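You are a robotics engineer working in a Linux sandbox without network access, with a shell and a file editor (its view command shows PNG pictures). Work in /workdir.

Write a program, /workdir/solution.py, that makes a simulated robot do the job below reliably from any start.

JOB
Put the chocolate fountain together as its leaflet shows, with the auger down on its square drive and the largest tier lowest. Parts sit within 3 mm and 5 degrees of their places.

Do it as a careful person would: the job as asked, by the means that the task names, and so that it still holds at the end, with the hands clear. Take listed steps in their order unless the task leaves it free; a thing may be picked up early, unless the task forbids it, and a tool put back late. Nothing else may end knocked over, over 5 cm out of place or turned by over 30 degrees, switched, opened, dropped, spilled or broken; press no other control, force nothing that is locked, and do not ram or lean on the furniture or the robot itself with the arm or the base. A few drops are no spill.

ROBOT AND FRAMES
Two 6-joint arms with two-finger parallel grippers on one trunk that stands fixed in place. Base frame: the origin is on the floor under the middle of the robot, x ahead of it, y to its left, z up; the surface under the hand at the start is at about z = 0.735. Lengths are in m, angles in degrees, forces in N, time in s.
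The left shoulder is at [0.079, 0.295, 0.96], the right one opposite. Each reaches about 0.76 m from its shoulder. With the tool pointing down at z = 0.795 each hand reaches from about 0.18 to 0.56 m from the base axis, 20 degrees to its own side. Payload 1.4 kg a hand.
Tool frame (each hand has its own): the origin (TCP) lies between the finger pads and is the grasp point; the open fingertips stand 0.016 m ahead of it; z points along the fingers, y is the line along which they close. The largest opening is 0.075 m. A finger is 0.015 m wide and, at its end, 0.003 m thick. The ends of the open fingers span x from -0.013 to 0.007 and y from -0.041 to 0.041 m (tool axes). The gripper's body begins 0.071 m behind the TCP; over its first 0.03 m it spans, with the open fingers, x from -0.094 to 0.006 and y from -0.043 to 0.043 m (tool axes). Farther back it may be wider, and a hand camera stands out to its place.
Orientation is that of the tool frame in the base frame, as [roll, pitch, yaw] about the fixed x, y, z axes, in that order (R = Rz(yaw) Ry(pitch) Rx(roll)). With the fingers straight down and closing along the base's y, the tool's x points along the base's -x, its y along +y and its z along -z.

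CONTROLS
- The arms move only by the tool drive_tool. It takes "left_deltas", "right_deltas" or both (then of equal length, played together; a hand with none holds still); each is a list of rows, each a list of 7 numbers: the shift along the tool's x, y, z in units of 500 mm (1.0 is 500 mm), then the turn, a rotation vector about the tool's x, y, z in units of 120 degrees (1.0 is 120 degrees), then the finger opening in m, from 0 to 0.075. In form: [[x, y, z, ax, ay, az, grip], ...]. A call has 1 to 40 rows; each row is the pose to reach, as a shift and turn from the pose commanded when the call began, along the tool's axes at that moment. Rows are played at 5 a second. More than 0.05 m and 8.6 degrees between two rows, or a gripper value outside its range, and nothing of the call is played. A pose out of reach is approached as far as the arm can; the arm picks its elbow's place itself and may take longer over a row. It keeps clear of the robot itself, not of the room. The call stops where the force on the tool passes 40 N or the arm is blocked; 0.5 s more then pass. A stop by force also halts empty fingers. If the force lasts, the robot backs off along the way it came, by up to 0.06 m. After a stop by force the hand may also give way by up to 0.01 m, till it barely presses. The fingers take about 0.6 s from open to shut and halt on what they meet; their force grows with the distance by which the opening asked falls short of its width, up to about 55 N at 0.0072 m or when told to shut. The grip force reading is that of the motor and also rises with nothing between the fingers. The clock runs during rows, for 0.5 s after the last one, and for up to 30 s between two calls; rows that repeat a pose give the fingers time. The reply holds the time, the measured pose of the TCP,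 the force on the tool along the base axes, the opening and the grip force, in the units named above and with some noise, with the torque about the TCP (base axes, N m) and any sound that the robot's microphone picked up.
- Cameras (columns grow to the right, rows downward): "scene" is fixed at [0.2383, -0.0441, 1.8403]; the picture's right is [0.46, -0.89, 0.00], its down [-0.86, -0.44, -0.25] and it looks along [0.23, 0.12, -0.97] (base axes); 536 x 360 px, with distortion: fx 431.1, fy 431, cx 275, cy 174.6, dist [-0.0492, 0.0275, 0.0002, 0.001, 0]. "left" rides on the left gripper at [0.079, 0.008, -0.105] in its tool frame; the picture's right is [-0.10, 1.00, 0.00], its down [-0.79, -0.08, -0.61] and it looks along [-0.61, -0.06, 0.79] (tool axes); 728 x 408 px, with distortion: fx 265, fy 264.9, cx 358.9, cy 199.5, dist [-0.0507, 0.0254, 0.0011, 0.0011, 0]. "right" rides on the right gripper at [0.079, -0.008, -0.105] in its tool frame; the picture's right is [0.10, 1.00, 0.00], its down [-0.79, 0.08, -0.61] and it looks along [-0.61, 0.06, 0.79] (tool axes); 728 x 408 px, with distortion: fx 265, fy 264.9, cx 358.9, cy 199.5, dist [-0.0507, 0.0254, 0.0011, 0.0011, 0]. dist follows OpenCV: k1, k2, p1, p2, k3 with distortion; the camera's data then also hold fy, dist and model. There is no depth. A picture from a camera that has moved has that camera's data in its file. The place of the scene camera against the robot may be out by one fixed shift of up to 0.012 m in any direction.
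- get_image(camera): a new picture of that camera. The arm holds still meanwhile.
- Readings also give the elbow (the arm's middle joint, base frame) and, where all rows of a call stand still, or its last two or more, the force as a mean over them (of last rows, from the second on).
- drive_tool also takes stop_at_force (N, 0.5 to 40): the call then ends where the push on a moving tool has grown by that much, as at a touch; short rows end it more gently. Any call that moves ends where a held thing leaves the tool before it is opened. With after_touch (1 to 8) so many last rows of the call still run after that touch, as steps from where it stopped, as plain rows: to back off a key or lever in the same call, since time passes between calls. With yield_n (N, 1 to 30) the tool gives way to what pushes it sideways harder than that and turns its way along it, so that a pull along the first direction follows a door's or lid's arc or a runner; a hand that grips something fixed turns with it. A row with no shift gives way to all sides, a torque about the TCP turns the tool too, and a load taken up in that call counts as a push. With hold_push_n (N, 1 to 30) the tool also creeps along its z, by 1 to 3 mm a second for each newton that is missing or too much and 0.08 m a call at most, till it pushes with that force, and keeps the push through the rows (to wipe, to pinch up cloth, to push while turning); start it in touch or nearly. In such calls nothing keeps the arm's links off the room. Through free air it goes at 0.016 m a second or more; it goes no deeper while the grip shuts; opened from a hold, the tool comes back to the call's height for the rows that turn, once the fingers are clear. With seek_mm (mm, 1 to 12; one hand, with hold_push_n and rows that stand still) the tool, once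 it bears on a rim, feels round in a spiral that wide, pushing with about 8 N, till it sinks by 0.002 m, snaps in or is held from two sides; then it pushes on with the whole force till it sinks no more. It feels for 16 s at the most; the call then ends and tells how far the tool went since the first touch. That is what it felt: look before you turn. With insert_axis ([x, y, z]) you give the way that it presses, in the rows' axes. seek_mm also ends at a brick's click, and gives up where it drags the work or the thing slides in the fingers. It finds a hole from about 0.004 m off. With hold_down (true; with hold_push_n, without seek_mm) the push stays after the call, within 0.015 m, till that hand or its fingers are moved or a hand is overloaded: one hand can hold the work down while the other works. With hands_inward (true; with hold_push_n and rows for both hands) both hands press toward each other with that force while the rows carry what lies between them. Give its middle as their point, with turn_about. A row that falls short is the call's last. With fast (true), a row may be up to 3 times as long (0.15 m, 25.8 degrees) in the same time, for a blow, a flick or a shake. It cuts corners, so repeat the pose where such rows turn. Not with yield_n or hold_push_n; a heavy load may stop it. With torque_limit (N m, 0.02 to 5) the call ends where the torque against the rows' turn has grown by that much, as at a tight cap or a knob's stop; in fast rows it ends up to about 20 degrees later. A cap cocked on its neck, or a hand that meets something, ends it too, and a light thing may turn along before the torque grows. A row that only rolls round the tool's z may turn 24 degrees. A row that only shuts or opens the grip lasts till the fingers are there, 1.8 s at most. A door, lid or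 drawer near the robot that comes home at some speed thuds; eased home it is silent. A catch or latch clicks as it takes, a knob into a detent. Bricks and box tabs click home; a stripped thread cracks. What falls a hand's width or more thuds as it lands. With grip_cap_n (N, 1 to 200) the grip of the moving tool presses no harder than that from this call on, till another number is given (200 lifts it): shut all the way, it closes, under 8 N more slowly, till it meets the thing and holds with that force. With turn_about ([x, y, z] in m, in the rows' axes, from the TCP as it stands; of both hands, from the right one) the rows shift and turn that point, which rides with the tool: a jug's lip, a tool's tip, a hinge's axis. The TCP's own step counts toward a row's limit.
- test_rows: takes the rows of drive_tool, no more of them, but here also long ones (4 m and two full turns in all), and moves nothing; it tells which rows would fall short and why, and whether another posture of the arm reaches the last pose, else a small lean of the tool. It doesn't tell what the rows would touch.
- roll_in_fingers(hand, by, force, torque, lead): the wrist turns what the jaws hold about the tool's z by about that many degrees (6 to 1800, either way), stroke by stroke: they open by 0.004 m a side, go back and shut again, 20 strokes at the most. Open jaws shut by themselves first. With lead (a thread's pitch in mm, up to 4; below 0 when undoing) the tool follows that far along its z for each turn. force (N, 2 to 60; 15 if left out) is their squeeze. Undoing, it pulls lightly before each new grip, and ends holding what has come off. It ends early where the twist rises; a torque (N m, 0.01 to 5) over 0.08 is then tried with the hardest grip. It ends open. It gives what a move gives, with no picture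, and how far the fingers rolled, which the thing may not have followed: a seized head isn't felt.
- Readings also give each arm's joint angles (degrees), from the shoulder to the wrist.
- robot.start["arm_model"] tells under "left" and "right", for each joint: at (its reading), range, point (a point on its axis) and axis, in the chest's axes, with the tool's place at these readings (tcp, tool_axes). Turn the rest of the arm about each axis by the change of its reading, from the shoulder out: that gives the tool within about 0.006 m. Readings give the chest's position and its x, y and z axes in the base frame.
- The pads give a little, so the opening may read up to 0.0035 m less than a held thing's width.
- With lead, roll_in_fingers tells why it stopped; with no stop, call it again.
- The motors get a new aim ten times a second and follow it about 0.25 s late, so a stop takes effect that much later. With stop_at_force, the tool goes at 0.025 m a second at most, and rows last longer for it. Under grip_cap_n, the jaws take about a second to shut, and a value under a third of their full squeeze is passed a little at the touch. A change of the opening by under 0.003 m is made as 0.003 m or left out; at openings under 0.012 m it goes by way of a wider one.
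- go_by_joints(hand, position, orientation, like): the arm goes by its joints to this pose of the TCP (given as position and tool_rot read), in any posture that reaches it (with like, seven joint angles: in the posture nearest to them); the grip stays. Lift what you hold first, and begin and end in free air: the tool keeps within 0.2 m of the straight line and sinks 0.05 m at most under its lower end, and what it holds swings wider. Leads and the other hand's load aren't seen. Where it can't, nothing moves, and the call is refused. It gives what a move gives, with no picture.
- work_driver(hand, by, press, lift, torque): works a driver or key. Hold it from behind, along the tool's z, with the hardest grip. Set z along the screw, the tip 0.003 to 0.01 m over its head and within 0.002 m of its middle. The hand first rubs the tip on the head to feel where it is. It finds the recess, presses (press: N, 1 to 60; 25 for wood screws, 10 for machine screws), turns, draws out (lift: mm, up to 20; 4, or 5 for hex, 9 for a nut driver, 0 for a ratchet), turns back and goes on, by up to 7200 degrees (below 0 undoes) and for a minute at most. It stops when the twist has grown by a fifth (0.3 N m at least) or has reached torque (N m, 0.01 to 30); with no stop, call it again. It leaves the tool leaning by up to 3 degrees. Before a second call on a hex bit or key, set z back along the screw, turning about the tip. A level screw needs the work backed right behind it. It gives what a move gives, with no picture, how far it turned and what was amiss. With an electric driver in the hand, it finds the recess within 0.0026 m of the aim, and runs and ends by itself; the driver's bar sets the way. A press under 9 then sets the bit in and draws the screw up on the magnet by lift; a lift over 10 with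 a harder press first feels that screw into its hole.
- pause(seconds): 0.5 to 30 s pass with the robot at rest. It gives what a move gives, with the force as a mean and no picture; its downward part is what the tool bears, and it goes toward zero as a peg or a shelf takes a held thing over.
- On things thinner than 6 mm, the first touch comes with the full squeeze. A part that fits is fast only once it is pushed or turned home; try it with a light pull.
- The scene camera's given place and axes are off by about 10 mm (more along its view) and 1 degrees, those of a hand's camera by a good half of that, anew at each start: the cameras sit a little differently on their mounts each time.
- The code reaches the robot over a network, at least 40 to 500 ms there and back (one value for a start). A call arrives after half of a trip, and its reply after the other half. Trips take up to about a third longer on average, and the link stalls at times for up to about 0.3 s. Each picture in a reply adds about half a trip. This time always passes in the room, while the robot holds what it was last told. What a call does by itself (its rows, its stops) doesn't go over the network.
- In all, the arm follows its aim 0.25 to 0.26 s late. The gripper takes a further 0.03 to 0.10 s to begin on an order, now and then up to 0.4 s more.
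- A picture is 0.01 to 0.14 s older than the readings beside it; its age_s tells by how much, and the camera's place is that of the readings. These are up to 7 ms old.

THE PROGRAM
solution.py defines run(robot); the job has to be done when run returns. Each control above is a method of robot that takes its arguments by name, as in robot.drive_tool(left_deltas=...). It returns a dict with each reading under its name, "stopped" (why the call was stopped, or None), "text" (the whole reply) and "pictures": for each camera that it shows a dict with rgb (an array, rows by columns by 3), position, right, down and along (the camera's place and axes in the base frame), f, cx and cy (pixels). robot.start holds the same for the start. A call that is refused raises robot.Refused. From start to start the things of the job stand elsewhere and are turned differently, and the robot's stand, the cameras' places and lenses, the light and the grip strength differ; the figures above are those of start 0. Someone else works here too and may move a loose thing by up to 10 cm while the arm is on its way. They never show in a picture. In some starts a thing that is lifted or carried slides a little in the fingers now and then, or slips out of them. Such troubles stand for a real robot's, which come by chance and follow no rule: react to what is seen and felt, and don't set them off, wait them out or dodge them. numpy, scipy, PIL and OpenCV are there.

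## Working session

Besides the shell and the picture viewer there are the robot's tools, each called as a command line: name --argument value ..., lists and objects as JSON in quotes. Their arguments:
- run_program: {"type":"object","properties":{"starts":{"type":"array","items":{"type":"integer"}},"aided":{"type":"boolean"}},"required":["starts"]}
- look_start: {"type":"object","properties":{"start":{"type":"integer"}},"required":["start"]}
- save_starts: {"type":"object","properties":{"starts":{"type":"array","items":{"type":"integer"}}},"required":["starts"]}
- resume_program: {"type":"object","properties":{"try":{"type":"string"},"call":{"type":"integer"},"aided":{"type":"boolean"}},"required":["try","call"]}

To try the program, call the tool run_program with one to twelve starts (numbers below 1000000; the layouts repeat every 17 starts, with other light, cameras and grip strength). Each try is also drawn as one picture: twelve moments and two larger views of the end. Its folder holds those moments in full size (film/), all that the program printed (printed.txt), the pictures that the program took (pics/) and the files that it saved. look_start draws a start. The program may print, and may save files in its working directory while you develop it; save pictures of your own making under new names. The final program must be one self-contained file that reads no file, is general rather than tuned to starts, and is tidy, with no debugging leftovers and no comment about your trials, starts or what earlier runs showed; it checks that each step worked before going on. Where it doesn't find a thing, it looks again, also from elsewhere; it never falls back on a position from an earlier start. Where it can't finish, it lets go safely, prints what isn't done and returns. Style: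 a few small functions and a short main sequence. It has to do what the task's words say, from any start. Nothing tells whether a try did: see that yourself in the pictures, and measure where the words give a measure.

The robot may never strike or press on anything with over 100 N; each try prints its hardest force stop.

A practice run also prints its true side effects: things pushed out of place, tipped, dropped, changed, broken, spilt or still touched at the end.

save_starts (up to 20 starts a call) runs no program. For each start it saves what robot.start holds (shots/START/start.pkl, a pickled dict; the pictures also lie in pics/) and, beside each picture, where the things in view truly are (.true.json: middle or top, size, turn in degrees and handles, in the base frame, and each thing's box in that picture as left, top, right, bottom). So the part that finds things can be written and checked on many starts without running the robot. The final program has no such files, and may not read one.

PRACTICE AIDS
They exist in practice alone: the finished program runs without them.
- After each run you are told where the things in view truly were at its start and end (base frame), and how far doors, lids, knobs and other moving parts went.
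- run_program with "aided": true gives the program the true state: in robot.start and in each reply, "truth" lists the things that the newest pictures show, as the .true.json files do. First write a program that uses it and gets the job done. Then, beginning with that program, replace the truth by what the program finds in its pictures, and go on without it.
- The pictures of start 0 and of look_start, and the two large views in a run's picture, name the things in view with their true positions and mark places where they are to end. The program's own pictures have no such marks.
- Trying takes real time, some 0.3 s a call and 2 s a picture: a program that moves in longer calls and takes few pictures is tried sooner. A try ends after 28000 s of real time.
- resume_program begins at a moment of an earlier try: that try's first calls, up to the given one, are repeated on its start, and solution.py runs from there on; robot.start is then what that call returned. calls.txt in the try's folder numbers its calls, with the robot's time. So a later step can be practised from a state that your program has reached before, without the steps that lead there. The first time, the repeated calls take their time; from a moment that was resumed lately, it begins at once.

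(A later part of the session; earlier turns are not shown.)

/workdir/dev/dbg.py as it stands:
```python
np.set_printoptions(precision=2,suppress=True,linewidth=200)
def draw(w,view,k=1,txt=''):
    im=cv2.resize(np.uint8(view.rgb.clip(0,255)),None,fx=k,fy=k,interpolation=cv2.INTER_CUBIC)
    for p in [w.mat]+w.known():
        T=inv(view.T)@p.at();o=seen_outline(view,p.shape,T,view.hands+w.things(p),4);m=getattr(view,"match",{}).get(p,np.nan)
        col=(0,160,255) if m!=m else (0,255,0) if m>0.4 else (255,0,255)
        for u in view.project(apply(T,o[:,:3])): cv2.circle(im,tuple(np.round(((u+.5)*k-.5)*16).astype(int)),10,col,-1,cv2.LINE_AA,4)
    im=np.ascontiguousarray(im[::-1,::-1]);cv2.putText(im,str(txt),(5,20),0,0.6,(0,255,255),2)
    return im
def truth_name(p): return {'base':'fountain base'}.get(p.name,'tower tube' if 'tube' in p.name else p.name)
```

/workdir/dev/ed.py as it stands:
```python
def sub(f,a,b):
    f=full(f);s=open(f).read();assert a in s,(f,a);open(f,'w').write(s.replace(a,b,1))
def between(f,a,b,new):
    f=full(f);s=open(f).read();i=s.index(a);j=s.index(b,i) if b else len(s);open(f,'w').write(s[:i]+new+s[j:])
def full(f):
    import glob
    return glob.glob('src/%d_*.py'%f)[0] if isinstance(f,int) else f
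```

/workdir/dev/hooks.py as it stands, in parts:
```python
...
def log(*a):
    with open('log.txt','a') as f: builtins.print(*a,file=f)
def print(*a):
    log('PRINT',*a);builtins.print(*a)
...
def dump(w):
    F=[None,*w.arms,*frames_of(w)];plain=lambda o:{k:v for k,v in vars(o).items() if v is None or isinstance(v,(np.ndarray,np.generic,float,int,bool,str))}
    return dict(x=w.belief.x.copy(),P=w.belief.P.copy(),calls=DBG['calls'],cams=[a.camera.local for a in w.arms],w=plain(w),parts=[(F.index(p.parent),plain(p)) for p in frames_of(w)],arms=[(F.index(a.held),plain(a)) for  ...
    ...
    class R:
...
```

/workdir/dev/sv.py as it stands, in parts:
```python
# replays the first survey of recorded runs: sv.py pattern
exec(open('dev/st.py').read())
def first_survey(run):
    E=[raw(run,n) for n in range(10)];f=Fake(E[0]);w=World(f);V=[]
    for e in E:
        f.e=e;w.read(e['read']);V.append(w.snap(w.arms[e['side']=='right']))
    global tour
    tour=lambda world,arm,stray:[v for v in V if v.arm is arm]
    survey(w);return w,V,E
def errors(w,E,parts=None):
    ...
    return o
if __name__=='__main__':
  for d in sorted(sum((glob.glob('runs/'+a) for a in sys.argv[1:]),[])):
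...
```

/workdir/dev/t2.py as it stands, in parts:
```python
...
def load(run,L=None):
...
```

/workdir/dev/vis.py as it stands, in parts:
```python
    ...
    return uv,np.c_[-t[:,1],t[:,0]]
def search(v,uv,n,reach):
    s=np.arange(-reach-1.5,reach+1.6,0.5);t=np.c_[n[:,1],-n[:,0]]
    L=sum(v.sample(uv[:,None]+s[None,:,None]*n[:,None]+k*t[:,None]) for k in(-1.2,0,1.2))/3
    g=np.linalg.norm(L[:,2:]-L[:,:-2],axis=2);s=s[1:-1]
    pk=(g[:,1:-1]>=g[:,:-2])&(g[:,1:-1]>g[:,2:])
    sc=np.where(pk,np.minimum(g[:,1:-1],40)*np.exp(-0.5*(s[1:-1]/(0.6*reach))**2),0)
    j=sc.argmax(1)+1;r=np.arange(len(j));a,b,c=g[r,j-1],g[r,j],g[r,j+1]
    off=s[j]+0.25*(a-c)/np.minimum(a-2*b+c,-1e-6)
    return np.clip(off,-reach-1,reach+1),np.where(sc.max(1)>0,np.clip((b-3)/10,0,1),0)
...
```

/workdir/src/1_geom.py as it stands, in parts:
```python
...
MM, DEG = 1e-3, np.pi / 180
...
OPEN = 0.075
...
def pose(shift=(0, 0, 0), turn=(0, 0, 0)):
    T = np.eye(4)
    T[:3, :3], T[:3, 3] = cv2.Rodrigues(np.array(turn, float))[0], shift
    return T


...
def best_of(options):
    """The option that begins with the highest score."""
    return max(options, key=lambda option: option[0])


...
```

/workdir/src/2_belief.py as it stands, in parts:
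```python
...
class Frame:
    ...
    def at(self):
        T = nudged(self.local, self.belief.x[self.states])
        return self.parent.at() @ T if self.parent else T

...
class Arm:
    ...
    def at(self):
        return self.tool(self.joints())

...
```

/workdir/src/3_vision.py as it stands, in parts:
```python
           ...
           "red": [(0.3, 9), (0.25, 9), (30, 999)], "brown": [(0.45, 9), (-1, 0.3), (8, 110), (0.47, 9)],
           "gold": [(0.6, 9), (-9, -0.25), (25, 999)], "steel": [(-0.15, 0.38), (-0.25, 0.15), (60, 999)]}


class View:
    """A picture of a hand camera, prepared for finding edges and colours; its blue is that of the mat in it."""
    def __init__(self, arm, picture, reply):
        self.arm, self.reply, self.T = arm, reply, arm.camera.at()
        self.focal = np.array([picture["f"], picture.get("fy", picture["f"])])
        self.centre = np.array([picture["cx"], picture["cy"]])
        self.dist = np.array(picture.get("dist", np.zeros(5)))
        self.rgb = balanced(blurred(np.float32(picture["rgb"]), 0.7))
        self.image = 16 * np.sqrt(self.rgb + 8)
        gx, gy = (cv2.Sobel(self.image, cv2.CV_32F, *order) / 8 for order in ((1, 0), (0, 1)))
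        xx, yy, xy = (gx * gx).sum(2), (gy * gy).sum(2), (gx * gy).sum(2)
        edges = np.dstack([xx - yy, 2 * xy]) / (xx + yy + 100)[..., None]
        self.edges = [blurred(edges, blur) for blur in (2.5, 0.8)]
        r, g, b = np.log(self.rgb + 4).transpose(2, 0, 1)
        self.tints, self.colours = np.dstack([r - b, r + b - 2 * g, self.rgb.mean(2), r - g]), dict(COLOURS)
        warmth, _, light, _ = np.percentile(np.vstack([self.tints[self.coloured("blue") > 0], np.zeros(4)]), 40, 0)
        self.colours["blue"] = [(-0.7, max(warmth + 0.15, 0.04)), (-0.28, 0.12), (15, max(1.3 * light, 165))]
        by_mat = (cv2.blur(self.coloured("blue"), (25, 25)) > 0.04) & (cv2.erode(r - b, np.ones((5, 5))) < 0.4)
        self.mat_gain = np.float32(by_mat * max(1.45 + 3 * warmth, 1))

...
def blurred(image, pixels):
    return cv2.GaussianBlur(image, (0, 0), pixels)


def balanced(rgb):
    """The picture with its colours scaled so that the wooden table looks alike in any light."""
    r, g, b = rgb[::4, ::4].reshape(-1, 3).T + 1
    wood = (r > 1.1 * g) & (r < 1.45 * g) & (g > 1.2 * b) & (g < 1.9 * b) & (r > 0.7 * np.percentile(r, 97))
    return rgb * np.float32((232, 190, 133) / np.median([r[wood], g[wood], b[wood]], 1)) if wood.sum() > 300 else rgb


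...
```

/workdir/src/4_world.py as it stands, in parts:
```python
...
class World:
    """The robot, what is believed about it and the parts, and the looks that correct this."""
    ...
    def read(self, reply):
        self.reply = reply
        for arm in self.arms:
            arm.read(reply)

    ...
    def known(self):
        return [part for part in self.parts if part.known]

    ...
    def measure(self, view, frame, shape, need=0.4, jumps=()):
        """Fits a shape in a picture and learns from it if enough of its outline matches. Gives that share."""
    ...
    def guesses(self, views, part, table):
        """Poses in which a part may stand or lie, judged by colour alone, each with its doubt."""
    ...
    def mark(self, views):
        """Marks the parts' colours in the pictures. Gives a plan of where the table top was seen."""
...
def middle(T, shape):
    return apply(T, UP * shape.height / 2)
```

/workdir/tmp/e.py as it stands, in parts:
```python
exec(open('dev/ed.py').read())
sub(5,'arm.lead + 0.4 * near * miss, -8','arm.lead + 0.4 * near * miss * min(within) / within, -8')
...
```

View /workdir/tmp/a.png

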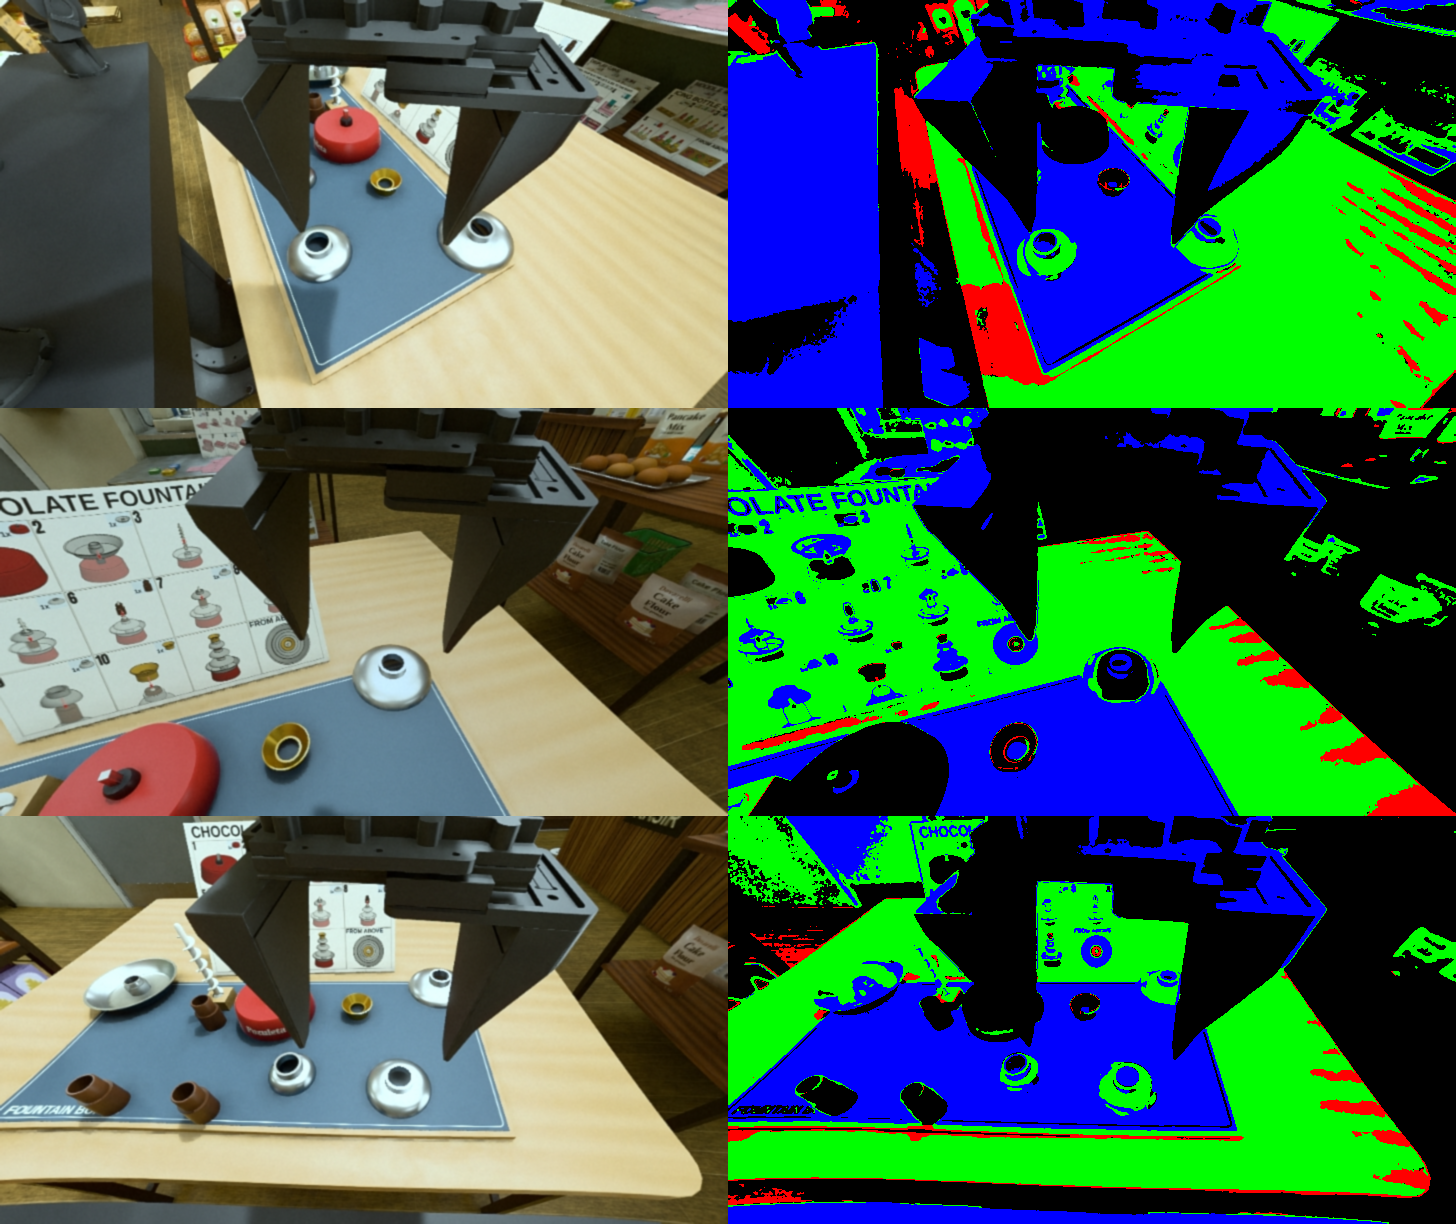

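```bash
cd /workdir && export OMP_NUM_THREADS=1 OPENBLAS_NUM_THREADS=1; ls shots | wc -l; ls shots | tr '\n' ' '; ls runs | wc -l; ls runs/*/v009.pkl | wc -l; df -h . | tail -1; cat > dev/cast.py <<'E'
import glob,cv2,json,numpy as np,pickle
seen={};out=[]
for d in sorted(glob.glob('runs/*_start*'),reverse=True):
    s=int(d.split('start')[1])
    if s in seen: continue
    for side in ('left','right'):
        fs=sorted(glob.glob(d+'/pics/*_%s.png'%side))[1:2]
        if not fs: continue
        c=json.load(open(fs[0][:-4]+'.json'))
        if abs(abs(c['position'][1])-0.45)>0.05 or abs(c['position'][0]-0.29)>0.05: continue
        seen[s]=1;im=cv2.GaussianBlur(np.float32(cv2.imread(fs[0])[:,:,::-1]),(0,0),0.7)
        y,x=np.mgrid[:408:4,:728:4];R=np.array([c['right'],c['down'],c['along']]);ray=np.dstack([(x-c['cx'])/c['f'],(y-c['cy'])/c['f'],x*0+1])@R
        P=c['position']+ray*((0.735-c['position'][2])/np.minimum(ray[...,2:],-1e-3));I=im[::4,::4]+1
        m=(P[...,0]>0.45)&(P[...,0]<0.72)&(abs(P[...,1])>0.42)&(abs(P[...,1])<0.6)&(I[...,0]>I[...,2]*1.1)
        m&=I[...,0]>0.7*np.percentile(I[...,0][m],90)
        w=np.median(I[m],0);r,g,b=I.reshape(-1,3).T
        wood=(r>1.1*g)&(r<1.45*g)&(g>1.2*b)&(g<1.9*b)&(r>0.7*np.percentile(r,97))
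        out.append((np.log(w[0]/w[2]),s,side[0],w[0]/w[1],w[1]/w[2],w[0],m.sum(),wood.sum(),fs[0]))
out.sort();print(len(out));pickle.dump(out,open('tmp/cast.pkl','wb'))
for o in out[:14]+out[14:-8:25]+out[-8:]: print('%.2f %d %s rg %.2f gb %.2f r %.0f n %d sel %d'%o[:8])
A=np.array([o[3:6] for o in out]);print(np.percentile(A,[0,2,10,50,90,98,100],axis=0).round(2))
E
python3 dev/cast.py
```

```text
17
0 1 10 11 12 13 14 15 16 2 3 4 5 6 7 8 9 180
75
/dev/vda        252G   16G   66G  19% /
122
0.25 166 l rg 1.02 gb 1.27 r 256 n 1658 sel 1328
0.29 219 r rg 1.05 gb 1.27 r 226 n 1699 sel 155
0.35 166 r rg 1.11 gb 1.29 r 255 n 1675 sel 4352
0.39 186 l rg 1.10 gb 1.34 r 256 n 340 sel 1439
0.39 202 r rg 1.11 gb 1.33 r 255 n 1735 sel 4659
0.39 217 l rg 1.08 gb 1.36 r 256 n 1675 sel 3042
0.40 152 r rg 1.15 gb 1.29 r 256 n 1361 sel 4150
0.40 133 r rg 1.16 gb 1.29 r 191 n 1495 sel 4851
0.44 187 r rg 1.13 gb 1.37 r 255 n 914 sel 4462
0.44 204 r rg 1.20 gb 1.29 r 240 n 894 sel 4542
0.44 204 l rg 1.21 gb 1.28 r 235 n 1251 sel 4371
0.44 193 r rg 1.21 gb 1.29 r 244 n 1691 sel 5453
0.44 200 l rg 1.21 gb 1.29 r 246 n 1691 sel 5281
0.45 198 l rg 1.17 gb 1.34 r 256 n 1726 sel 5177
0.45 199 l rg 1.20 gb 1.31 r 223 n 1702 sel 5375
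0.51 203 l rg 1.25 gb 1.34 r 247 n 459 sel 4220
0.56 147 l rg 1.23 gb 1.41 r 256 n 1684 sel 5547
0.61 171 l rg 1.34 gb 1.38 r 249 n 1736 sel 5903
0.67 207 l rg 1.28 gb 1.53 r 208 n 1665 sel 4791
0.68 165 l rg 1.29 gb 1.52 r 252 n 1780 sel 5581
0.68 186 r rg 1.36 gb 1.45 r 242 n 1422 sel 4904
0.68 189 r rg 1.32 gb 1.50 r 249 n 1570 sel 6080
0.69 168 l rg 1.28 gb 1.56 r 249 n 1218 sel 5251
0.69 157 r rg 1.31 gb 1.52 r 232 n 1688 sel 5425
0.74 157 l rg 1.31 gb 1.59 r 242 n 1532 sel 4668
0.79 159 r rg 1.39 gb 1.59 r 252 n 1740 sel 5637
[[  1.02   1.27 186.68]
 [  1.09   1.28 200.13]
 [  1.18   1.32 222.16]
 [  1.25   1.4  243.69]
 [  1.3    1.5  255.61]
 [  1.33   1.55 255.83]
 [  1.39   1.59 255.84]]
```

save_starts --starts '[1000,1001,1002,1003,1004,1005,1006,1007,1008,1009,1010,1011,1012,1013,1014,1015,1016,1017,1018,1019]'

```text
shots/1000: start.pkl, pics/000_scene.true.json, pics/000_right.true.json, pics/000_left.true.json
shots/1001: start.pkl, pics/000_scene.true.json, pics/000_right.true.json, pics/000_left.true.json
shots/1002: start.pkl, pics/000_scene.true.json, pics/000_right.true.json, pics/000_left.true.json
shots/1003: start.pkl, pics/000_scene.true.json, pics/000_right.true.json, pics/000_left.true.json
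shots/1004: start.pkl, pics/000_scene.true.json, pics/000_right.true.json, pics/000_left.true.json
shots/1005: start.pkl, pics/000_scene.true.json, pics/000_right.true.json, pics/000_left.true.json
shots/1006: start.pkl, pics/000_scene.true.json, pics/000_right.true.json, pics/000_left.true.json
shots/1007: start.pkl, pics/000_scene.true.json, pics/000_right.true.json, pics/000_left.true.json
shots/1008: start.pkl, pics/000_scene.true.json, pics/000_right.true.json, pics/000_left.true.json
shots/1009: start.pkl, pics/000_scene.true.json, pics/000_right.true.json, pics/000_left.true.json
shots/1010: start.pkl, pics/000_scene.true.json, pics/000_right.true.json, pics/000_left.true.json
shots/1011: start.pkl, pics/000_scene.true.json, pics/000_right.true.json, pics/000_left.true.json
shots/1012: start.pkl, pics/000_scene.true.json, pics/000_right.true.json, pics/000_left.true.json
shots/1013: start.pkl, pics/000_scene.true.json, pics/000_right.true.json, pics/000_left.true.json
shots/1014: start.pkl, pics/000_scene.true.json, pics/000_right.true.json, pics/000_left.true.json
shots/1015: start.pkl, pics/000_scene.true.json, pics/000_right.true.json, pics/000_left.true.json
shots/1016: start.pkl, pics/000_scene.true.json, pics/000_right.true.json, pics/000_left.true.json
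shots/1017: start.pkl, pics/000_scene.true.json, pics/000_right.true.json, pics/000_left.true.json
shots/1018: start.pkl, pics/000_scene.true.json, pics/000_right.true.json, pics/000_left.true.json
shots/1019: start.pkl, pics/000_scene.true.json, pics/000_right.true.json, pics/000_left.true.json
```

```bash
cd /workdir && export OMP_NUM_THREADS=1 OPENBLAS_NUM_THREADS=1; diff -r src bak/src033 && echo same; sed -n 105,150p src/2_belief.py; cat > dev/cast2.py <<'E'
import glob,cv2,json,numpy as np,pickle,sys
O=pickle.load(open('tmp/cast.pkl','rb'));D=[]
for o in O:
    d=o[8].rsplit('/',1)[0];side={'l':'left','r':'right'}[o[2]];V=[]
    for f in sorted(glob.glob(d+'/*_%s.png'%side))[1:6]:
        c=json.load(open(f[:-4]+'.json'));im=cv2.GaussianBlur(np.float32(cv2.imread(f)[:,:,::-1]),(0,0),0.7)
        y,x=np.mgrid[:408:4,:728:4];R=np.array([c['right'],c['down'],c['along']]);ray=np.dstack([(x-c['cx'])/c['f'],(y-c['cy'])/c['f'],x*0+1])@R
        P=c['position']+ray*((0.735-c['position'][2])/np.minimum(ray[...,2:],-1e-3));I=im[::4,::4]+1
        m=(P[...,0]>0.3)&(P[...,0]<0.75)&(abs(P[...,1])>0.4)&(abs(P[...,1])<0.6)&(I[...,0]>I[...,2]*1.15)&(I[...,0]>0.65*np.percentile(I[...,0],97))
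        V.append((I.copy(),m))
    D.append((o[1],o[2],V))
pickle.dump(D,open('tmp/cast2.pkl','wb'))
for s,side,V in D[:6]+D[58:61]+D[-4:]:
    print(s,side,*['(%.2f %.2f %3.0f)'%(w[0]/w[1],w[1]/w[2],w[0]) if m.sum()>60 else '(--)' for I,m in V for w in [np.median(I[m],0) if m.any() else 0]])
ims=[]
for s,side,V in D[:6]+D[59:61]+D[-4:]:
    H=np.zeros((100,100))
    for I,m in V:
        r,g,b=I.reshape(-1,3).T;k=r>0.7*np.percentile(r,97)
        H+=np.histogram2d(np.log(g/b)[k],np.log(r/g)[k],100,[(-0.2,0.8),(-0.3,0.7)])[0]
    im=cv2.applyColorMap(np.uint8(255*(H/H.max())**0.5),cv2.COLORMAP_INFERNO);im=cv2.resize(im,None,fx=3,fy=3,interpolation=0)
    u=lambda a,b:(int((np.log(a)+0.3)*300),int((np.log(b)+0.2)*300));cv2.rectangle(im,u(1.1,1.2),u(1.45,1.9),(0,255,0));cv2.putText(im,'%d %s'%(s,side),(5,20),0,0.6,(255,255,255));ims.append(im)
cv2.imwrite('tmp/a.png',np.vstack([np.hstack(ims[i:i+4]) for i in (0,4,8)]))
E
python3 dev/cast2.py
```

```text
same
LIMITS = np.array([(-148, 173), (-88, 118), (26, 175), (-88, 88), (2, 178), (-118, 118)]) * DEG
PLAY = np.array([0.15, 0.08, 0.08, 0.15, 0.15, 0.15])
STIFFNESS = np.array([80, 80, 80, 10, 10, 10])
MOUNTS = {"left": pose((0.0785, 0.0078, -0.1048), (-0.4965, -0.5473, 1.6018)),
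          "right": pose((0.0793, -0.0081, -0.1045), (-0.5336, -0.4836, 1.4155))}
FINGER = [np.array([(-7, 0, 14), (-7, 2.6, 14), (5.5, 0, 15), (5.5, 2.6, 15),
                    (-30, 0, -14), (-30, 8, -14), (5.5, 0, -14), (5.5, 8, -14)]),
          np.array([(-30, 0, -14), (-30, 8, -14), (5.5, 0, -14), (5.5, 8, -14), (5.5, 19, -39), (5.5, 24, -62),
                    (-88, 0, -66), (-88, 24, -66), *product((-90, 5.5), (0, 24), (-74,))])]
FINGERS = [(side, Convex(piece * (1, side, 1))) for piece in FINGER for side in (1, -1)]
LIMBS = [(6, box((-94, 6), (-46, 46), (-100, -71))), (6, box((-92, 6), (-46, 46), (-71, -59))),
         (4, box((-33, 33), (-33, 33), (-33, 66))),
         (3, box((-95, 32), (-42, 42), (-32, 104))), (2, box((-90, 10), (-38, 38), (-35, 245))),
         (1, box((-45, 45), (-50, 50), (0, 300)))]
CAMERA = box((-14, 14), (-14, 14), (-27, -2))


class Arm:
    """An arm's true pose: its joint readings plus learnt offsets, sag and play."""

    def __init__(self, belief, side):
        self.belief, self.side, self.sign = belief, side, 1 if side == "left" else -1
        self.axes = np.array([(0, 0, -self.sign), *[(0, 1, 0)] * 3, (-self.sign, 0, 0), (0, 0, -self.sign), (0, 0, 0)])
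        self.root = Frame(belief, None, pose((0.06, 0.3 * self.sign, 0.96)), spread(10, 10, 1.2, 1))
        self.offsets = belief.add(np.array([1, 1, 1, 4, 4, 4]) * DEG)
        self.sag = belief.add(np.array([0, 1.2, 1.5, 3, 5, 3, 0, 1.2, 1.2, 0.25, 0.2, 0.2]) * DEG)
        self.play = belief.add(np.zeros(6))
        self.camera = Frame(belief, self, MOUNTS[side], spread(7, 7, 0.4, 0.4))
        self.q, self.gap, self.held = np.zeros(6), OPEN, None
        self.aim, self.lead, self.grip = None, np.zeros(3), OPEN

    def read(self, reply):
        q = np.delete(reply[self.side + "_joint angles"], 2) * DEG
        moved = np.maximum(abs(q - self.q) / DEG - 0.11, 0)
        keep = np.exp(-moved / [0.4, 20, 20, 20, 20, 20] - moved.max() / 60 - 0.03)
        self.belief.blur(self.play, np.sqrt(1 - keep ** 2) * PLAY * DEG, keep)
        self.q, self.gap, self.lever = q, reply[self.side + "_finger_gap"], self.levers(q)
        if self.aim is None:
            self.aim = q

    def chain(self, q, root):
        """The frames of the six joints and the tool."""
        frames = [root]
        for link, axis, angle in zip(LINKS, self.axes, [*q[:4], q[4] - np.pi / 2, q[5], 0]):
            frames.append(frames[-1] @ pose(link, axis * angle))
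        return frames[1:]
166 l (1.02 1.27 256) (1.12 1.27 256) (1.07 1.31 256) (1.16 1.30 256) (1.19 1.33 255)
219 r (1.05 1.26 227) (1.04 1.24 223) (1.05 1.28 196) (1.05 1.28 221) (1.05 1.26 225)
166 r (1.11 1.29 255) (1.12 1.29 255) (1.03 1.33 255) (1.04 1.32 255) (1.01 1.30 255)
186 l (1.10 1.33 255) (1.20 1.38 240) (1.22 1.52 211) (1.18 1.39 256) (1.20 1.39 251)
202 r (1.11 1.32 255) (1.08 1.35 255) (1.01 1.36 255) (1.12 1.36 255) (1.09 1.36 255)
217 l (1.08 1.36 256) (1.18 1.33 248) (1.11 1.42 255) (1.21 1.42 251) (1.18 1.46 255)
167 r (1.24 1.38 253) (1.25 1.41 251) (1.25 1.39 250) (1.25 1.39 246) (1.25 1.40 231)
148 l (1.24 1.41 256) (1.31 1.47 245) (1.30 1.42 256) (1.28 1.43 256) (1.32 1.49 240)
162 r (1.26 1.37 236) (1.26 1.41 215) (1.27 1.42 234) (1.26 1.41 235) (1.25 1.42 255)
168 l (1.27 1.54 250) (1.27 1.55 239) (1.28 1.60 225) (1.28 1.57 231) (1.28 1.59 252)
157 r (1.31 1.50 235) (1.30 1.52 236) (1.31 1.53 250) (1.31 1.53 242) (1.31 1.55 237)
157 l (1.31 1.58 241) (1.30 1.60 232) (1.31 1.62 228) (1.29 1.61 214) (1.32 1.63 203)
159 r (1.38 1.57 253) (1.40 1.66 245) (1.35 1.61 255) (1.39 1.60 254) (1.37 1.64 255)
```

View /workdir/tmp/a.png

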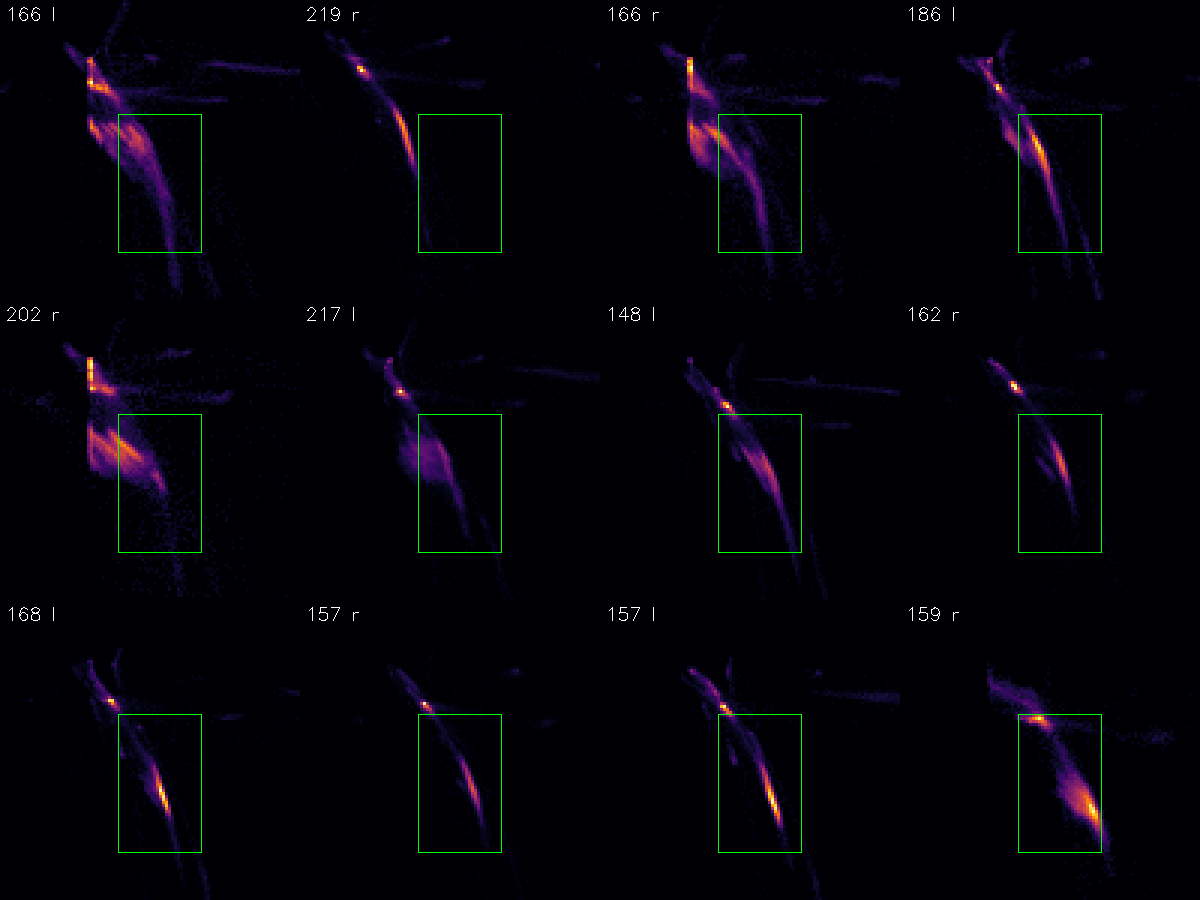

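```bash
cd /workdir && export OMP_NUM_THREADS=1 OPENBLAS_NUM_THREADS=1; python3 - <<'E'
exec(open('dev/ed.py').read())
between(3,'def balanced(rgb):','def search(','''def table_colour(rgb, usual, leeway):
    """The colour of the wooden table in a picture, from the well lit pixels whose hue is near that of a usual colour."""
    pixels = rgb[::4, ::4].reshape(-1, 3) + 1
    well_lit = (pixels[:, 0] > 0.7 * np.percentile(pixels[:, 0], 97)) & (pixels[:, 1] < 232)
    wood = pixels[well_lit & (abs(np.diff(np.log(pixels / usual))) < leeway).all(1)]
    return np.median(wood, 0) if len(wood) > 300 else usual


''')
sub(3,'''        self.rgb = balanced(blurred(np.float32(picture["rgb"]), 0.7))
''','''        rgb = blurred(np.float32(picture["rgb"]), 0.7)
        if arm.wood is None:
            arm.wood = table_colour(rgb, WOOD, 0.3)
        self.rgb = rgb * (WOOD / table_colour(rgb, arm.wood, 0.13))
''')
sub(3,'''(60, 999)]}
''','''(60, 999)]}
# Pictures are scaled so that the table has this colour; a camera's first picture tells how it usually shows the table.
WOOD = np.float32((232, 190, 133))
''')
sub(2,'self.q, self.gap, self.held = np.zeros(6), OPEN, None','self.q, self.gap, self.held, self.wood = np.zeros(6), OPEN, None, None')
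E
awk 'length>120' src/*.py; cat > dev/cast3.py <<'E'
exec(open('dev/st.py').read())
D=pickle.load(open('tmp/cast2.pkl','rb'))
def old(I):
    r,g,b=I.reshape(-1,3).T;w=(r>1.1*g)&(r<1.45*g)&(g>1.2*b)&(g<1.9*b)&(r>0.7*np.percentile(r,97))
    return np.median([r[w],g[w],b[w]],1) if w.sum()>300 else WOOD
up=lambda I:np.repeat(np.repeat(I-1,4,0),4,1);ch=lambda c:-np.diff(np.log(c));R=[]
for s,side,V in D:
    u=table_colour(up(V[0][0]),WOOD,0.3)
    for k,(I,m) in enumerate(V):
        n=table_colour(up(I),u,0.13);o=old(I);R.append((abs(ch(n)-ch(o)).max(),s,side,k,np.exp(ch(u)),np.exp(ch(n)),np.exp(ch(o)),n[0],o[0]))
R.sort(key=lambda r:-r[0])
for r in R[:16]: print('%.3f'%r[0],*r[1:7],'%.0f %.0f'%r[7:])
print(np.percentile([r[0] for r in R],[50,90,97]).round(3).tolist())
E
python3 dev/cast3.py; python3 dev/sv.py 035_start219
```

```text
    """The colour of the wooden table in a picture, from the well lit pixels whose hue is near that of a usual colour."""
0.155 219 r 1 [1.05 1.29] [1.05 1.26] [1.22 1.43] 222 232
0.155 219 r 4 [1.05 1.29] [1.05 1.25] [1.22 1.43] 224 232
0.148 219 r 3 [1.05 1.29] [1.05 1.29] [1.22 1.43] 220 232
0.148 219 r 0 [1.05 1.29] [1.05 1.28] [1.22 1.43] 225 232
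0.145 219 r 2 [1.05 1.29] [1.06 1.3 ] [1.22 1.43] 195 232
0.131 166 l 2 [1.16 1.25] [1.11 1.25] [1.22 1.42] 229 249
0.122 166 r 3 [1.13 1.32] [1.12 1.4 ] [1.26 1.58] 232 193
0.122 166 l 0 [1.16 1.25] [1.11 1.27] [1.26 1.34] 228 219
0.062 186 r 3 [1.36 1.47] [1.38 1.53] [1.35 1.44] 229 229
0.055 166 r 1 [1.13 1.32] [1.19 1.37] [1.21 1.45] 254 253
0.049 166 r 4 [1.13 1.32] [1.13 1.33] [1.19 1.35] 224 218
0.048 190 l 2 [1.21 1.44] [1.28 1.47] [1.22 1.43] 249 239
0.046 159 r 2 [1.39 1.61] [1.36 1.63] [1.33 1.56] 255 255
0.044 159 r 1 [1.39 1.61] [1.4  1.64] [1.38 1.57] 248 250
0.042 166 r 2 [1.13 1.32] [1.13 1.3 ] [1.18 1.36] 215 199
0.041 189 r 2 [1.31 1.5 ] [1.29 1.52] [1.28 1.46] 255 254
[0.003, 0.014, 0.037]
035_start219 14s [-7.  5. -5.] [ 3.  2. -2.] 98 99 yaw 0 []
```

```bash
cd /workdir && export OMP_NUM_THREADS=1 OPENBLAS_NUM_THREADS=1; python3 - <<'E'
exec(open('dev/ed.py').read())
sub(3,'''"""The colour of the wooden table in a picture, from the well lit pixels whose hue is near that of a usual colour."""''','''"""The colour of the wooden table in a picture, from the well lit pixels whose hue is near a usual one."""''')
E
cat > dev/sv2.py <<'E'
# first surveys with score margins: sv2.py part/of cast(0|1)
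src=open('dev/sv.py').read().split("if __name__")[0];exec(src)
k,n,mode=map(int,sys.argv[1:4]);rng=np.random.default_rng(k+10*mode)
runs={}
for f in sorted(glob.glob('runs/*/v009.pkl')):
    if os.path.exists(f.replace('009.pkl','000.pkl')) and int(f[5:8])>=int(os.environ.get('FROM',12)): runs[f.split('start')[1].split('/')[0]]=f.split('/')[1]
_raw=raw;G={}
def raw(run,i):
    e=_raw(run,i);e['pic']['rgb']=np.uint8(np.clip(e['pic']['rgb']*G[e['side']],0,255));return e
_j=World.judge;S={}
def judge(self,views,part,*a):
    s,T=_j(self,views,part,*a);S[T.tobytes()]=s;return s,T
World.judge=judge
_r=World.rest
def rest(self,part,T): part.score=S.get(T.tobytes(),0);_r(self,part,T)
World.rest=rest
for run in list(runs.values())[k::n]:
    for side in ('left','right'):
        a=rng.uniform(0,7);g=np.exp(mode*np.array([0.15*np.cos(a),0,0.12*np.sin(a)]));G[side]=g/g[0]**0.7
    try: w,V,E=first_survey(run)
    except Exception as x: print(run,'EXC',repr(x));continue
    lo=sorted((round(float(p.score),2),p.name) for p in w.known())[:2]
    print(run,*[np.exp(-np.diff(np.log(a.wood))) for a in w.arms if getattr(a,'wood',None) is not None],*['%s %.2f'%l[::-1] for l in lo],errors(w,E),flush=True)
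E
ls runs/*/v009.pkl | cut -c6-8 | uniq -c | tr '\n' ' '; (python3 dev/sv2.py 0 2 0 > tmp/sv_a.txt 2>&1 & python3 dev/sv2.py 1 2 0 > tmp/sv_b.txt 2>&1; wait); sort tmp/sv_a.txt tmp/sv_b.txt
```

```text
      1 009       4 012       8 013      12 014       4 015       4 016       8 017       8 018       3 023       6 027       8 028       8 030       1 035 012_start20 [1.23 1.34] [1.2  1.27] upper tube 0.19 auger 0.37 ['upper tube d20 t14/90']
012_start23 [1.17 1.26] [1.13 1.25] auger 0.32 upper tube 0.36 []
012_start26 [1.23 1.32] [1.23 1.35] upper tube 0.40 large tier 0.46 []
012_start33 [1.23 1.43] [1.24 1.44] small tier 0.22 auger 0.40 []
013_start37 [1.24 1.32] [1.31 1.41] upper tube 0.31 auger 0.32 []
013_start39 [1.27 1.39] [1.27 1.49] auger 0.46 small tier 0.46 []
013_start40 [1.32 1.45] [1.27 1.46] upper tube 0.38 auger 0.40 []
013_start41 [1.25 1.35] [1.29 1.48] auger 0.36 large tier 0.43 []
013_start44 [1.27 1.43] [1.28 1.47] auger 0.43 upper tube 0.44 []
013_start48 [1.22 1.38] [1.25 1.49] auger 0.31 small tier 0.43 []
014_start36 [1.23 1.41] [1.26 1.5 ] auger 0.38 upper tube 0.39 []
014_start50 [1.22 1.35] [1.21 1.39] small tier 0.25 upper tube 0.37 []
014_start51 [1.21 1.4 ] [1.27 1.52] auger 0.39 upper tube 0.40 []
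014_start52 [1.24 1.38] [1.28 1.45] upper tube 0.41 auger 0.48 []
014_start59 [1.2  1.28] [1.21 1.4 ] auger 0.34 large tier 0.35 ['large tier d2 t10/3']
014_start60 [1.24 1.37] [1.28 1.41] upper tube 0.45 middle tube 0.48 []
014_start63 [1.21 1.39] [1.28 1.48] auger 0.42 upper tube 0.42 []
014_start66 [1.3  1.49] [1.23 1.47] large tier 0.40 auger 0.41 []
016_start55 [1.26 1.31] [1.22 1.29] upper tube 0.39 middle tube 0.41 []
016_start62 [1.21 1.34] [1.38 1.52] auger 0.39 medium tier 0.43 []
016_start64 [1.23 1.4 ] [1.14 1.27] small tier 0.34 upper tube 0.40 []
016_start67 [1.25 1.45] [1.29 1.47] small tier 0.23 upper tube 0.41 []
017_start68 [1.23 1.38] [1.29 1.54] auger 0.36 upper tube 0.37 []
017_start69 [1.19 1.34] [1.27 1.42] middle tube 0.40 upper tube 0.40 []
017_start70 [1.25 1.37] [1.25 1.44] auger 0.41 upper tube 0.42 []
017_start74 [1.22 1.42] [1.27 1.48] auger 0.35 upper tube 0.35 []
017_start75 [1.17 1.3 ] [1.14 1.29] auger 0.33 small tier 0.42 []
017_start77 [1.27 1.35] [1.28 1.38] upper tube 0.45 auger 0.46 []
017_start80 [1.31 1.4 ] [1.26 1.48] auger 0.40 small tier 0.46 []
018_start83 [1.23 1.31] [1.15 1.23] auger 0.39 upper tube 0.42 []
018_start85 [1.15 1.31] [1.27 1.4 ] auger 0.32 basin 0.32 ['large tier d1 t5/0']
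018_start86 [1.19 1.35] [1.29 1.48] upper tube 0.38 auger 0.41 []
018_start87 [1.24 1.35] [1.3  1.45] upper tube 0.33 auger 0.36 []
018_start90 [1.27 1.38] [1.29 1.41] large tier 0.43 auger 0.47 []
018_start91 [1.28 1.49] [1.18 1.54] upper tube 0.39 auger 0.41 []
018_start93 [1.19 1.31] [1.29 1.43] auger 0.35 upper tube 0.39 []
018_start96 [1.18 1.38] [1.31 1.51] auger 0.37 upper tube 0.44 []
023_start128 [1.26 1.41] [1.24 1.4 ] large tier 0.43 upper tube 0.44 []
023_start133 [1.21 1.33] [1.16 1.3 ] auger 0.40 small tier 0.40 []
023_start134 [1.24 1.31] [1.24 1.32] auger 0.40 upper tube 0.42 ['large tier d4 t6/0']
027_start158 [1.19 1.37] [1.2  1.36] auger 0.41 basin 0.42 []
027_start159 [1.28 1.45] [1.39 1.61] auger 0.38 upper tube 0.38 []
027_start160 [1.24 1.33] [1.29 1.43] auger 0.38 small tier 0.42 []
027_start161 [1.26 1.37] [1.24 1.39] auger 0.37 upper tube 0.40 []
027_start162 [1.24 1.34] [1.26 1.39] auger 0.43 upper tube 0.43 []
027_start169 [1.28 1.5 ] [1.27 1.48] small tier 0.33 upper tube 0.35 []
028_start163 [1.21 1.42] [1.23 1.43] auger 0.42 small tier 0.44 []
028_start164 [1.23 1.45] [1.26 1.47] auger 0.32 basin 0.34 []
028_start165 [1.29 1.5 ] [1.21 1.4 ] auger 0.36 upper tube 0.44 []
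028_start166 [1.16 1.25] [1.13 1.32] small tier 0.26 auger 0.30 []
028_start167 [1.28 1.47] [1.25 1.39] auger 0.42 basin 0.43 []
028_start168 [1.26 1.53] [1.26 1.52] auger 0.44 small tier 0.47 []
028_start170 [1.29 1.33] [1.28 1.41] basin 0.23 auger 0.31 ['basin d12 t2/0']
028_start173 [1.22 1.37] [1.22 1.34] upper tube 0.32 auger 0.35 []
030_start171 [1.33 1.37] [1.22 1.35] auger 0.31 basin 0.38 []
030_start172 [1.26 1.46] [1.21 1.43] upper tube 0.33 auger 0.35 []
030_start174 [1.24 1.49] [1.24 1.5 ] auger 0.35 upper tube 0.36 []
030_start179 [1.24 1.32] [1.21 1.36] auger 0.44 large tier 0.46 []
030_start180 [1.24 1.45] [1.3  1.48] auger 0.42 upper tube 0.42 []
030_start185 [1.21 1.42] [1.26 1.46] auger 0.41 small tier 0.48 []
030_start186 [1.13 1.36] [1.36 1.47] small tier 0.27 upper tube 0.35 []
030_start187 [1.21 1.33] [1.15 1.38] auger 0.36 small tier 0.37 ['large tier d3 t5/0']
035_start219 [1.19 1.33] [1.05 1.29] auger 0.32 upper tube 0.43 []
```

```bash
cd /workdir && export OMP_NUM_THREADS=1 OPENBLAS_NUM_THREADS=1; cat tmp/sv_a.txt tmp/sv_b.txt | sort > tmp/new0.txt; (SRC=bak/src033 python3 dev/sv2.py 0 2 0 > tmp/sv_a.txt 2>&1 & SRC=bak/src033 python3 dev/sv2.py 1 2 0 > tmp/sv_b.txt 2>&1; wait); sort tmp/sv_a.txt tmp/sv_b.txt > tmp/old0.txt; grep -E " 0\.[012]|\['" tmp/old0.txt
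```

```text
012_start33 small tier 0.23 auger 0.40 []
013_start37 upper tube 0.29 auger 0.32 []
013_start44 upper tube 0.27 auger 0.43 []
014_start50 small tier 0.25 upper tube 0.37 []
016_start67 small tier 0.23 upper tube 0.41 ['small tier d7 t16/14']
018_start85 small tier 0.33 auger 0.35 ['large tier d1 t5/0']
023_start134 auger 0.40 upper tube 0.42 ['large tier d4 t6/0']
028_start166 small tier 0.27 auger 0.29 []
028_start173 upper tube 0.23 middle tube 0.32 ['upper tube d28 t9/90']
030_start186 small tier 0.26 upper tube 0.35 []
030_start187 auger 0.37 small tier 0.37 ['large tier d3 t5/0']
035_start219 upper tube 0.31 auger 0.33 ['large tier MISSING']
```

```bash
cd /workdir && export OMP_NUM_THREADS=1 OPENBLAS_NUM_THREADS=1; (python3 dev/sv2.py 0 2 1 > tmp/sv_c.txt 2>&1 & python3 dev/sv2.py 1 2 1 > tmp/sv_d.txt 2>&1; wait); sort tmp/sv_c.txt tmp/sv_d.txt > tmp/new1.txt; grep -E " 0\.[012]|\['|EXC" tmp/new1.txt; wc -l tmp/new1.txt
```

```text
012_start33 [1.15 1.59] [1.43 1.4 ] small tier 0.23 auger 0.40 []
013_start37 [1.34 1.2 ] [1.51 1.38] upper tube 0.23 auger 0.32 []
014_start50 [1.08 1.27] [1.08 1.5 ] small tier 0.25 upper tube 0.38 []
014_start59 [1.32 1.18] [1.31 1.52] auger 0.34 medium tier 0.36 ['large tier MISSING', 'medium tier d311 t0/0']
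014_start66 [1.29 1.33] [1.35 1.51] large tier 0.39 auger 0.41 ['crown d5 t4/0']
016_start67 [1.37 1.36] [1.33 1.36] small tier 0.24 upper tube 0.41 ['small tier d6 t16/14']
018_start85 [1.2  1.18] [1.24 1.25] basin 0.20 small tier 0.32 ['basin d24 t4/0', 'large tier d1 t5/0']
023_start134 [1.45 1.31] [1.25 1.18] auger 0.40 upper tube 0.43 ['auger d7 t3/0', 'large tier d4 t6/0']
028_start166 [1.23 1.25] [1.22 1.21] small tier 0.23 auger 0.29 []
030_start186 [1.12 1.26] [1.57 1.5 ] small tier 0.27 upper tube 0.35 []
030_start187 [1.38 1.3 ] [1.27 1.45] small tier 0.36 basin 0.37 ['large tier d3 t5/0']
63 tmp/new1.txt
```

```bash
cd /workdir && export OMP_NUM_THREADS=1 OPENBLAS_NUM_THREADS=1; cat > dev/f2.py <<'E'
exec(open('dev/sv.py').read().split("if __name__")[0])
for run,name in [a.split(':') for a in sys.argv[1:]]:
    w,V,E=first_survey(run);T={(t['name'],tuple(t['centre'])):t for e in E for t in e['truth']}
    t=max((t for t in T.values() if name in t['name']),key=lambda t:t['tilt']);print('==',run,t['name'],t['centre'],t['tilt'])
    for p in w.parts: p.known=False
    table=w.mark(V)
    for p in {p.shape:p for p in w.parts}.values():
        for g,d in w.guesses(V,p,table):
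            if norm(middle(g,p.shape)[:2]-t['centre'][:2])<0.05:
                R=[w.judge(V,p,g,d) for _ in range(6)];s,B=best_of(R)
                if s<0.15: continue
                g2=pose((middle(B,p.shape)-middle(g,p.shape))*(1,1,0))@g;R2=[w.judge(V,p,g2,d) for _ in range(6)];s,B=best_of(R2)
                w.rest(p,B);P,x,L=w.belief.P.copy(),w.belief.x.copy(),p.local.copy();sh=[w.measure(v,p,p.shape,2) for v in V if norm(p.at()[:3,3]-v.T[:3,3])<0.55];p.known=False
                print(p.name,(middle(g,p.shape)/MM).round(),'flat' if d[2]<0.002 else 'free',np.array([r[0] for r in R]),np.array([r[0] for r in R2]),(middle(B,p.shape)/MM).round(),round(np.arccos(B[2,2])/DEG),np.array([s for s in sh if s==s]))
E
python3 dev/f2.py 014_start59:large 012_start20:tube 028_start170:basin > tmp/a.txt & python3 dev/f2.py 028_start173:tube 018_start85:basin 012_start33:small 030_start187:large > tmp/b.txt; wait; cat tmp/a.txt tmp/b.txt | sed 's/  */ /g'
```

```text
== 014_start59 large tier [0.618, -0.305, 0.763] 3
large tier [ 595. -300. 763.] free [0.36 0.36 0.36 0.36 0.36 0.35] [0.37 0.36 0.37 0.37 0.37 0.37] [ 616. -307. 759.] 11 [0.2 0.25 0. 0.03]
medium tier [ 595. -300. 763.] flat [0.39 0.39 0.39 0.39 0.39 0.39] [0.4 0.4 0.4 0.4 0.4 0.4] [ 613. -306. 763.] 1 [0.22 0.16 0. 0.05]
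small tier [ 590. -295. 763.] flat [0.16 0.16 0.16 0.16 0.16 0.16] [0.18 0.18 0.18 0.18 0.18 0.18] [ 614. -307. 763.] 0 [0.21 0.16 0. 0.09]
== 012_start20 tower tube [0.261, 0.471, 0.755] 90
upper tube [245. 435. 765.] free [0.2 0.2 0.2 0.19 0.2 0.2 ] [0.2 0.2 0.2 0.2 0.2 0.2] [249. 458. 768.] 5 []
upper tube [245. 435. 755.] free [0.15 0.15 0.15 0.15 0.16 0.15] [0.16 0.21 0.16 0.16 0.21 0.16] [249. 465. 755.] 84 []
upper tube [245. 435. 755.] free [0.18 0.18 0.17 0.17 0.17 0.17] [0.18 0.17 0.18 0.24 0.18 0.17] [249. 463. 758.] 85 []
upper tube [250. 480. 765.] free [0.18 0.18 0.18 0.17 0.18 0.18] [0.2 0.2 0.2 0.2 0.2 0.2] [249. 457. 768.] 5 []
upper tube [250. 480. 755.] free [0.43 0.42 0.42 0.42 0.41 0.43] [0.42 0.42 0.42 0.42 0.42 0.42] [250. 469. 754.] 91 []
upper tube [250. 480. 755.] free [0.47 0.48 0.47 0.47 0.47 0.47] [0.47 0.46 0.46 0.46 0.47 0.47] [250. 469. 754.] 89 []
upper tube [250. 480. 755.] free [0.15 0.16 0.15 0.16 0.16 0.16] [0.14 0.13 0.13 0.13 0.13 0.13] [237. 458. 750.] 91 []
upper tube [250. 480. 755.] free [0.26 0.25 0.26 0.25 0.26 0.26] [0.24 0.24 0.24 0.24 0.24 0.24] [249. 467. 753.] 85 []
upper tube [250. 480. 755.] free [0.26 0.27 0.26 0.26 0.26 0.26] [0.29 0.29 0.29 0.28 0.29 0.29] [250. 466. 753.] 86 []
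== 028_start170 basin [0.571, 0.432, 0.763] 0
== 028_start173 tower tube [0.261, 0.471, 0.755] 90
upper tube [245. 440. 765.] free [0.2 0.2 0.2 0.2 0.2 0.2] [0.21 0.21 0.22 0.21 0.22 0.22] [246. 463. 764.] 10 []
upper tube [245. 440. 755.] free [0.35 0.09 0.39 0.4 0.33 0.38] [0.43 0.43 0.43 0.43 0.43 0.43] [249. 470. 755.] 90 []
upper tube [245. 440. 755.] free [0.31 0.25 0.38 0.34 0.36 0.36] [0.47 0.47 0.47 0.47 0.47 0.47] [248. 470. 755.] 90 []
upper tube [245. 440. 755.] free [0.16 0.16 0.16 0.16 0.16 0.15] [0.32 0.32 0.16 0.16 0.16 0.16] [248. 463. 757.] 82 []
== 018_start85 basin [0.571, 0.432, 0.763] 0
basin [600. 470. 751.] free [0.3 0.3 0.29 0.31 0.35 0.29] [0.44 0.45 0.45 0.45 0.45 0.44] [584. 434. 762.] 1 [0.12 0.1 0.16 0.15]
== 012_start33 small tier [0.365, -0.52, 0.76] 14
small tier [ 370. -500. 763.] free [0.2 0.19 0.2 0.2 0.2 0.2 ] [0.2 0.2 0.22 0.21 0.22 0.22] [ 368. -518. 762.] 15 [0.06 0.26 0. 0.7 ]
== 030_start187 large tier [0.563, -0.281, 0.763] 0
large tier [ 565. -270. 763.] free [0.42 0.41 0.42 0.42 0.42 0.42] [0.46 0.46 0.46 0.46 0.46 0.46] [ 575. -280. 761.] 5 [0.04 0.19 0.05 0.1 ]
medium tier [ 565. -270. 763.] free [0.32 0.32 0.33 0.32 0.32 0.33] [0.36 0.36 0.36 0.36 0.36 0.36] [ 576. -280. 763.] 2 [0. 0.14 0.04 0.05]
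```

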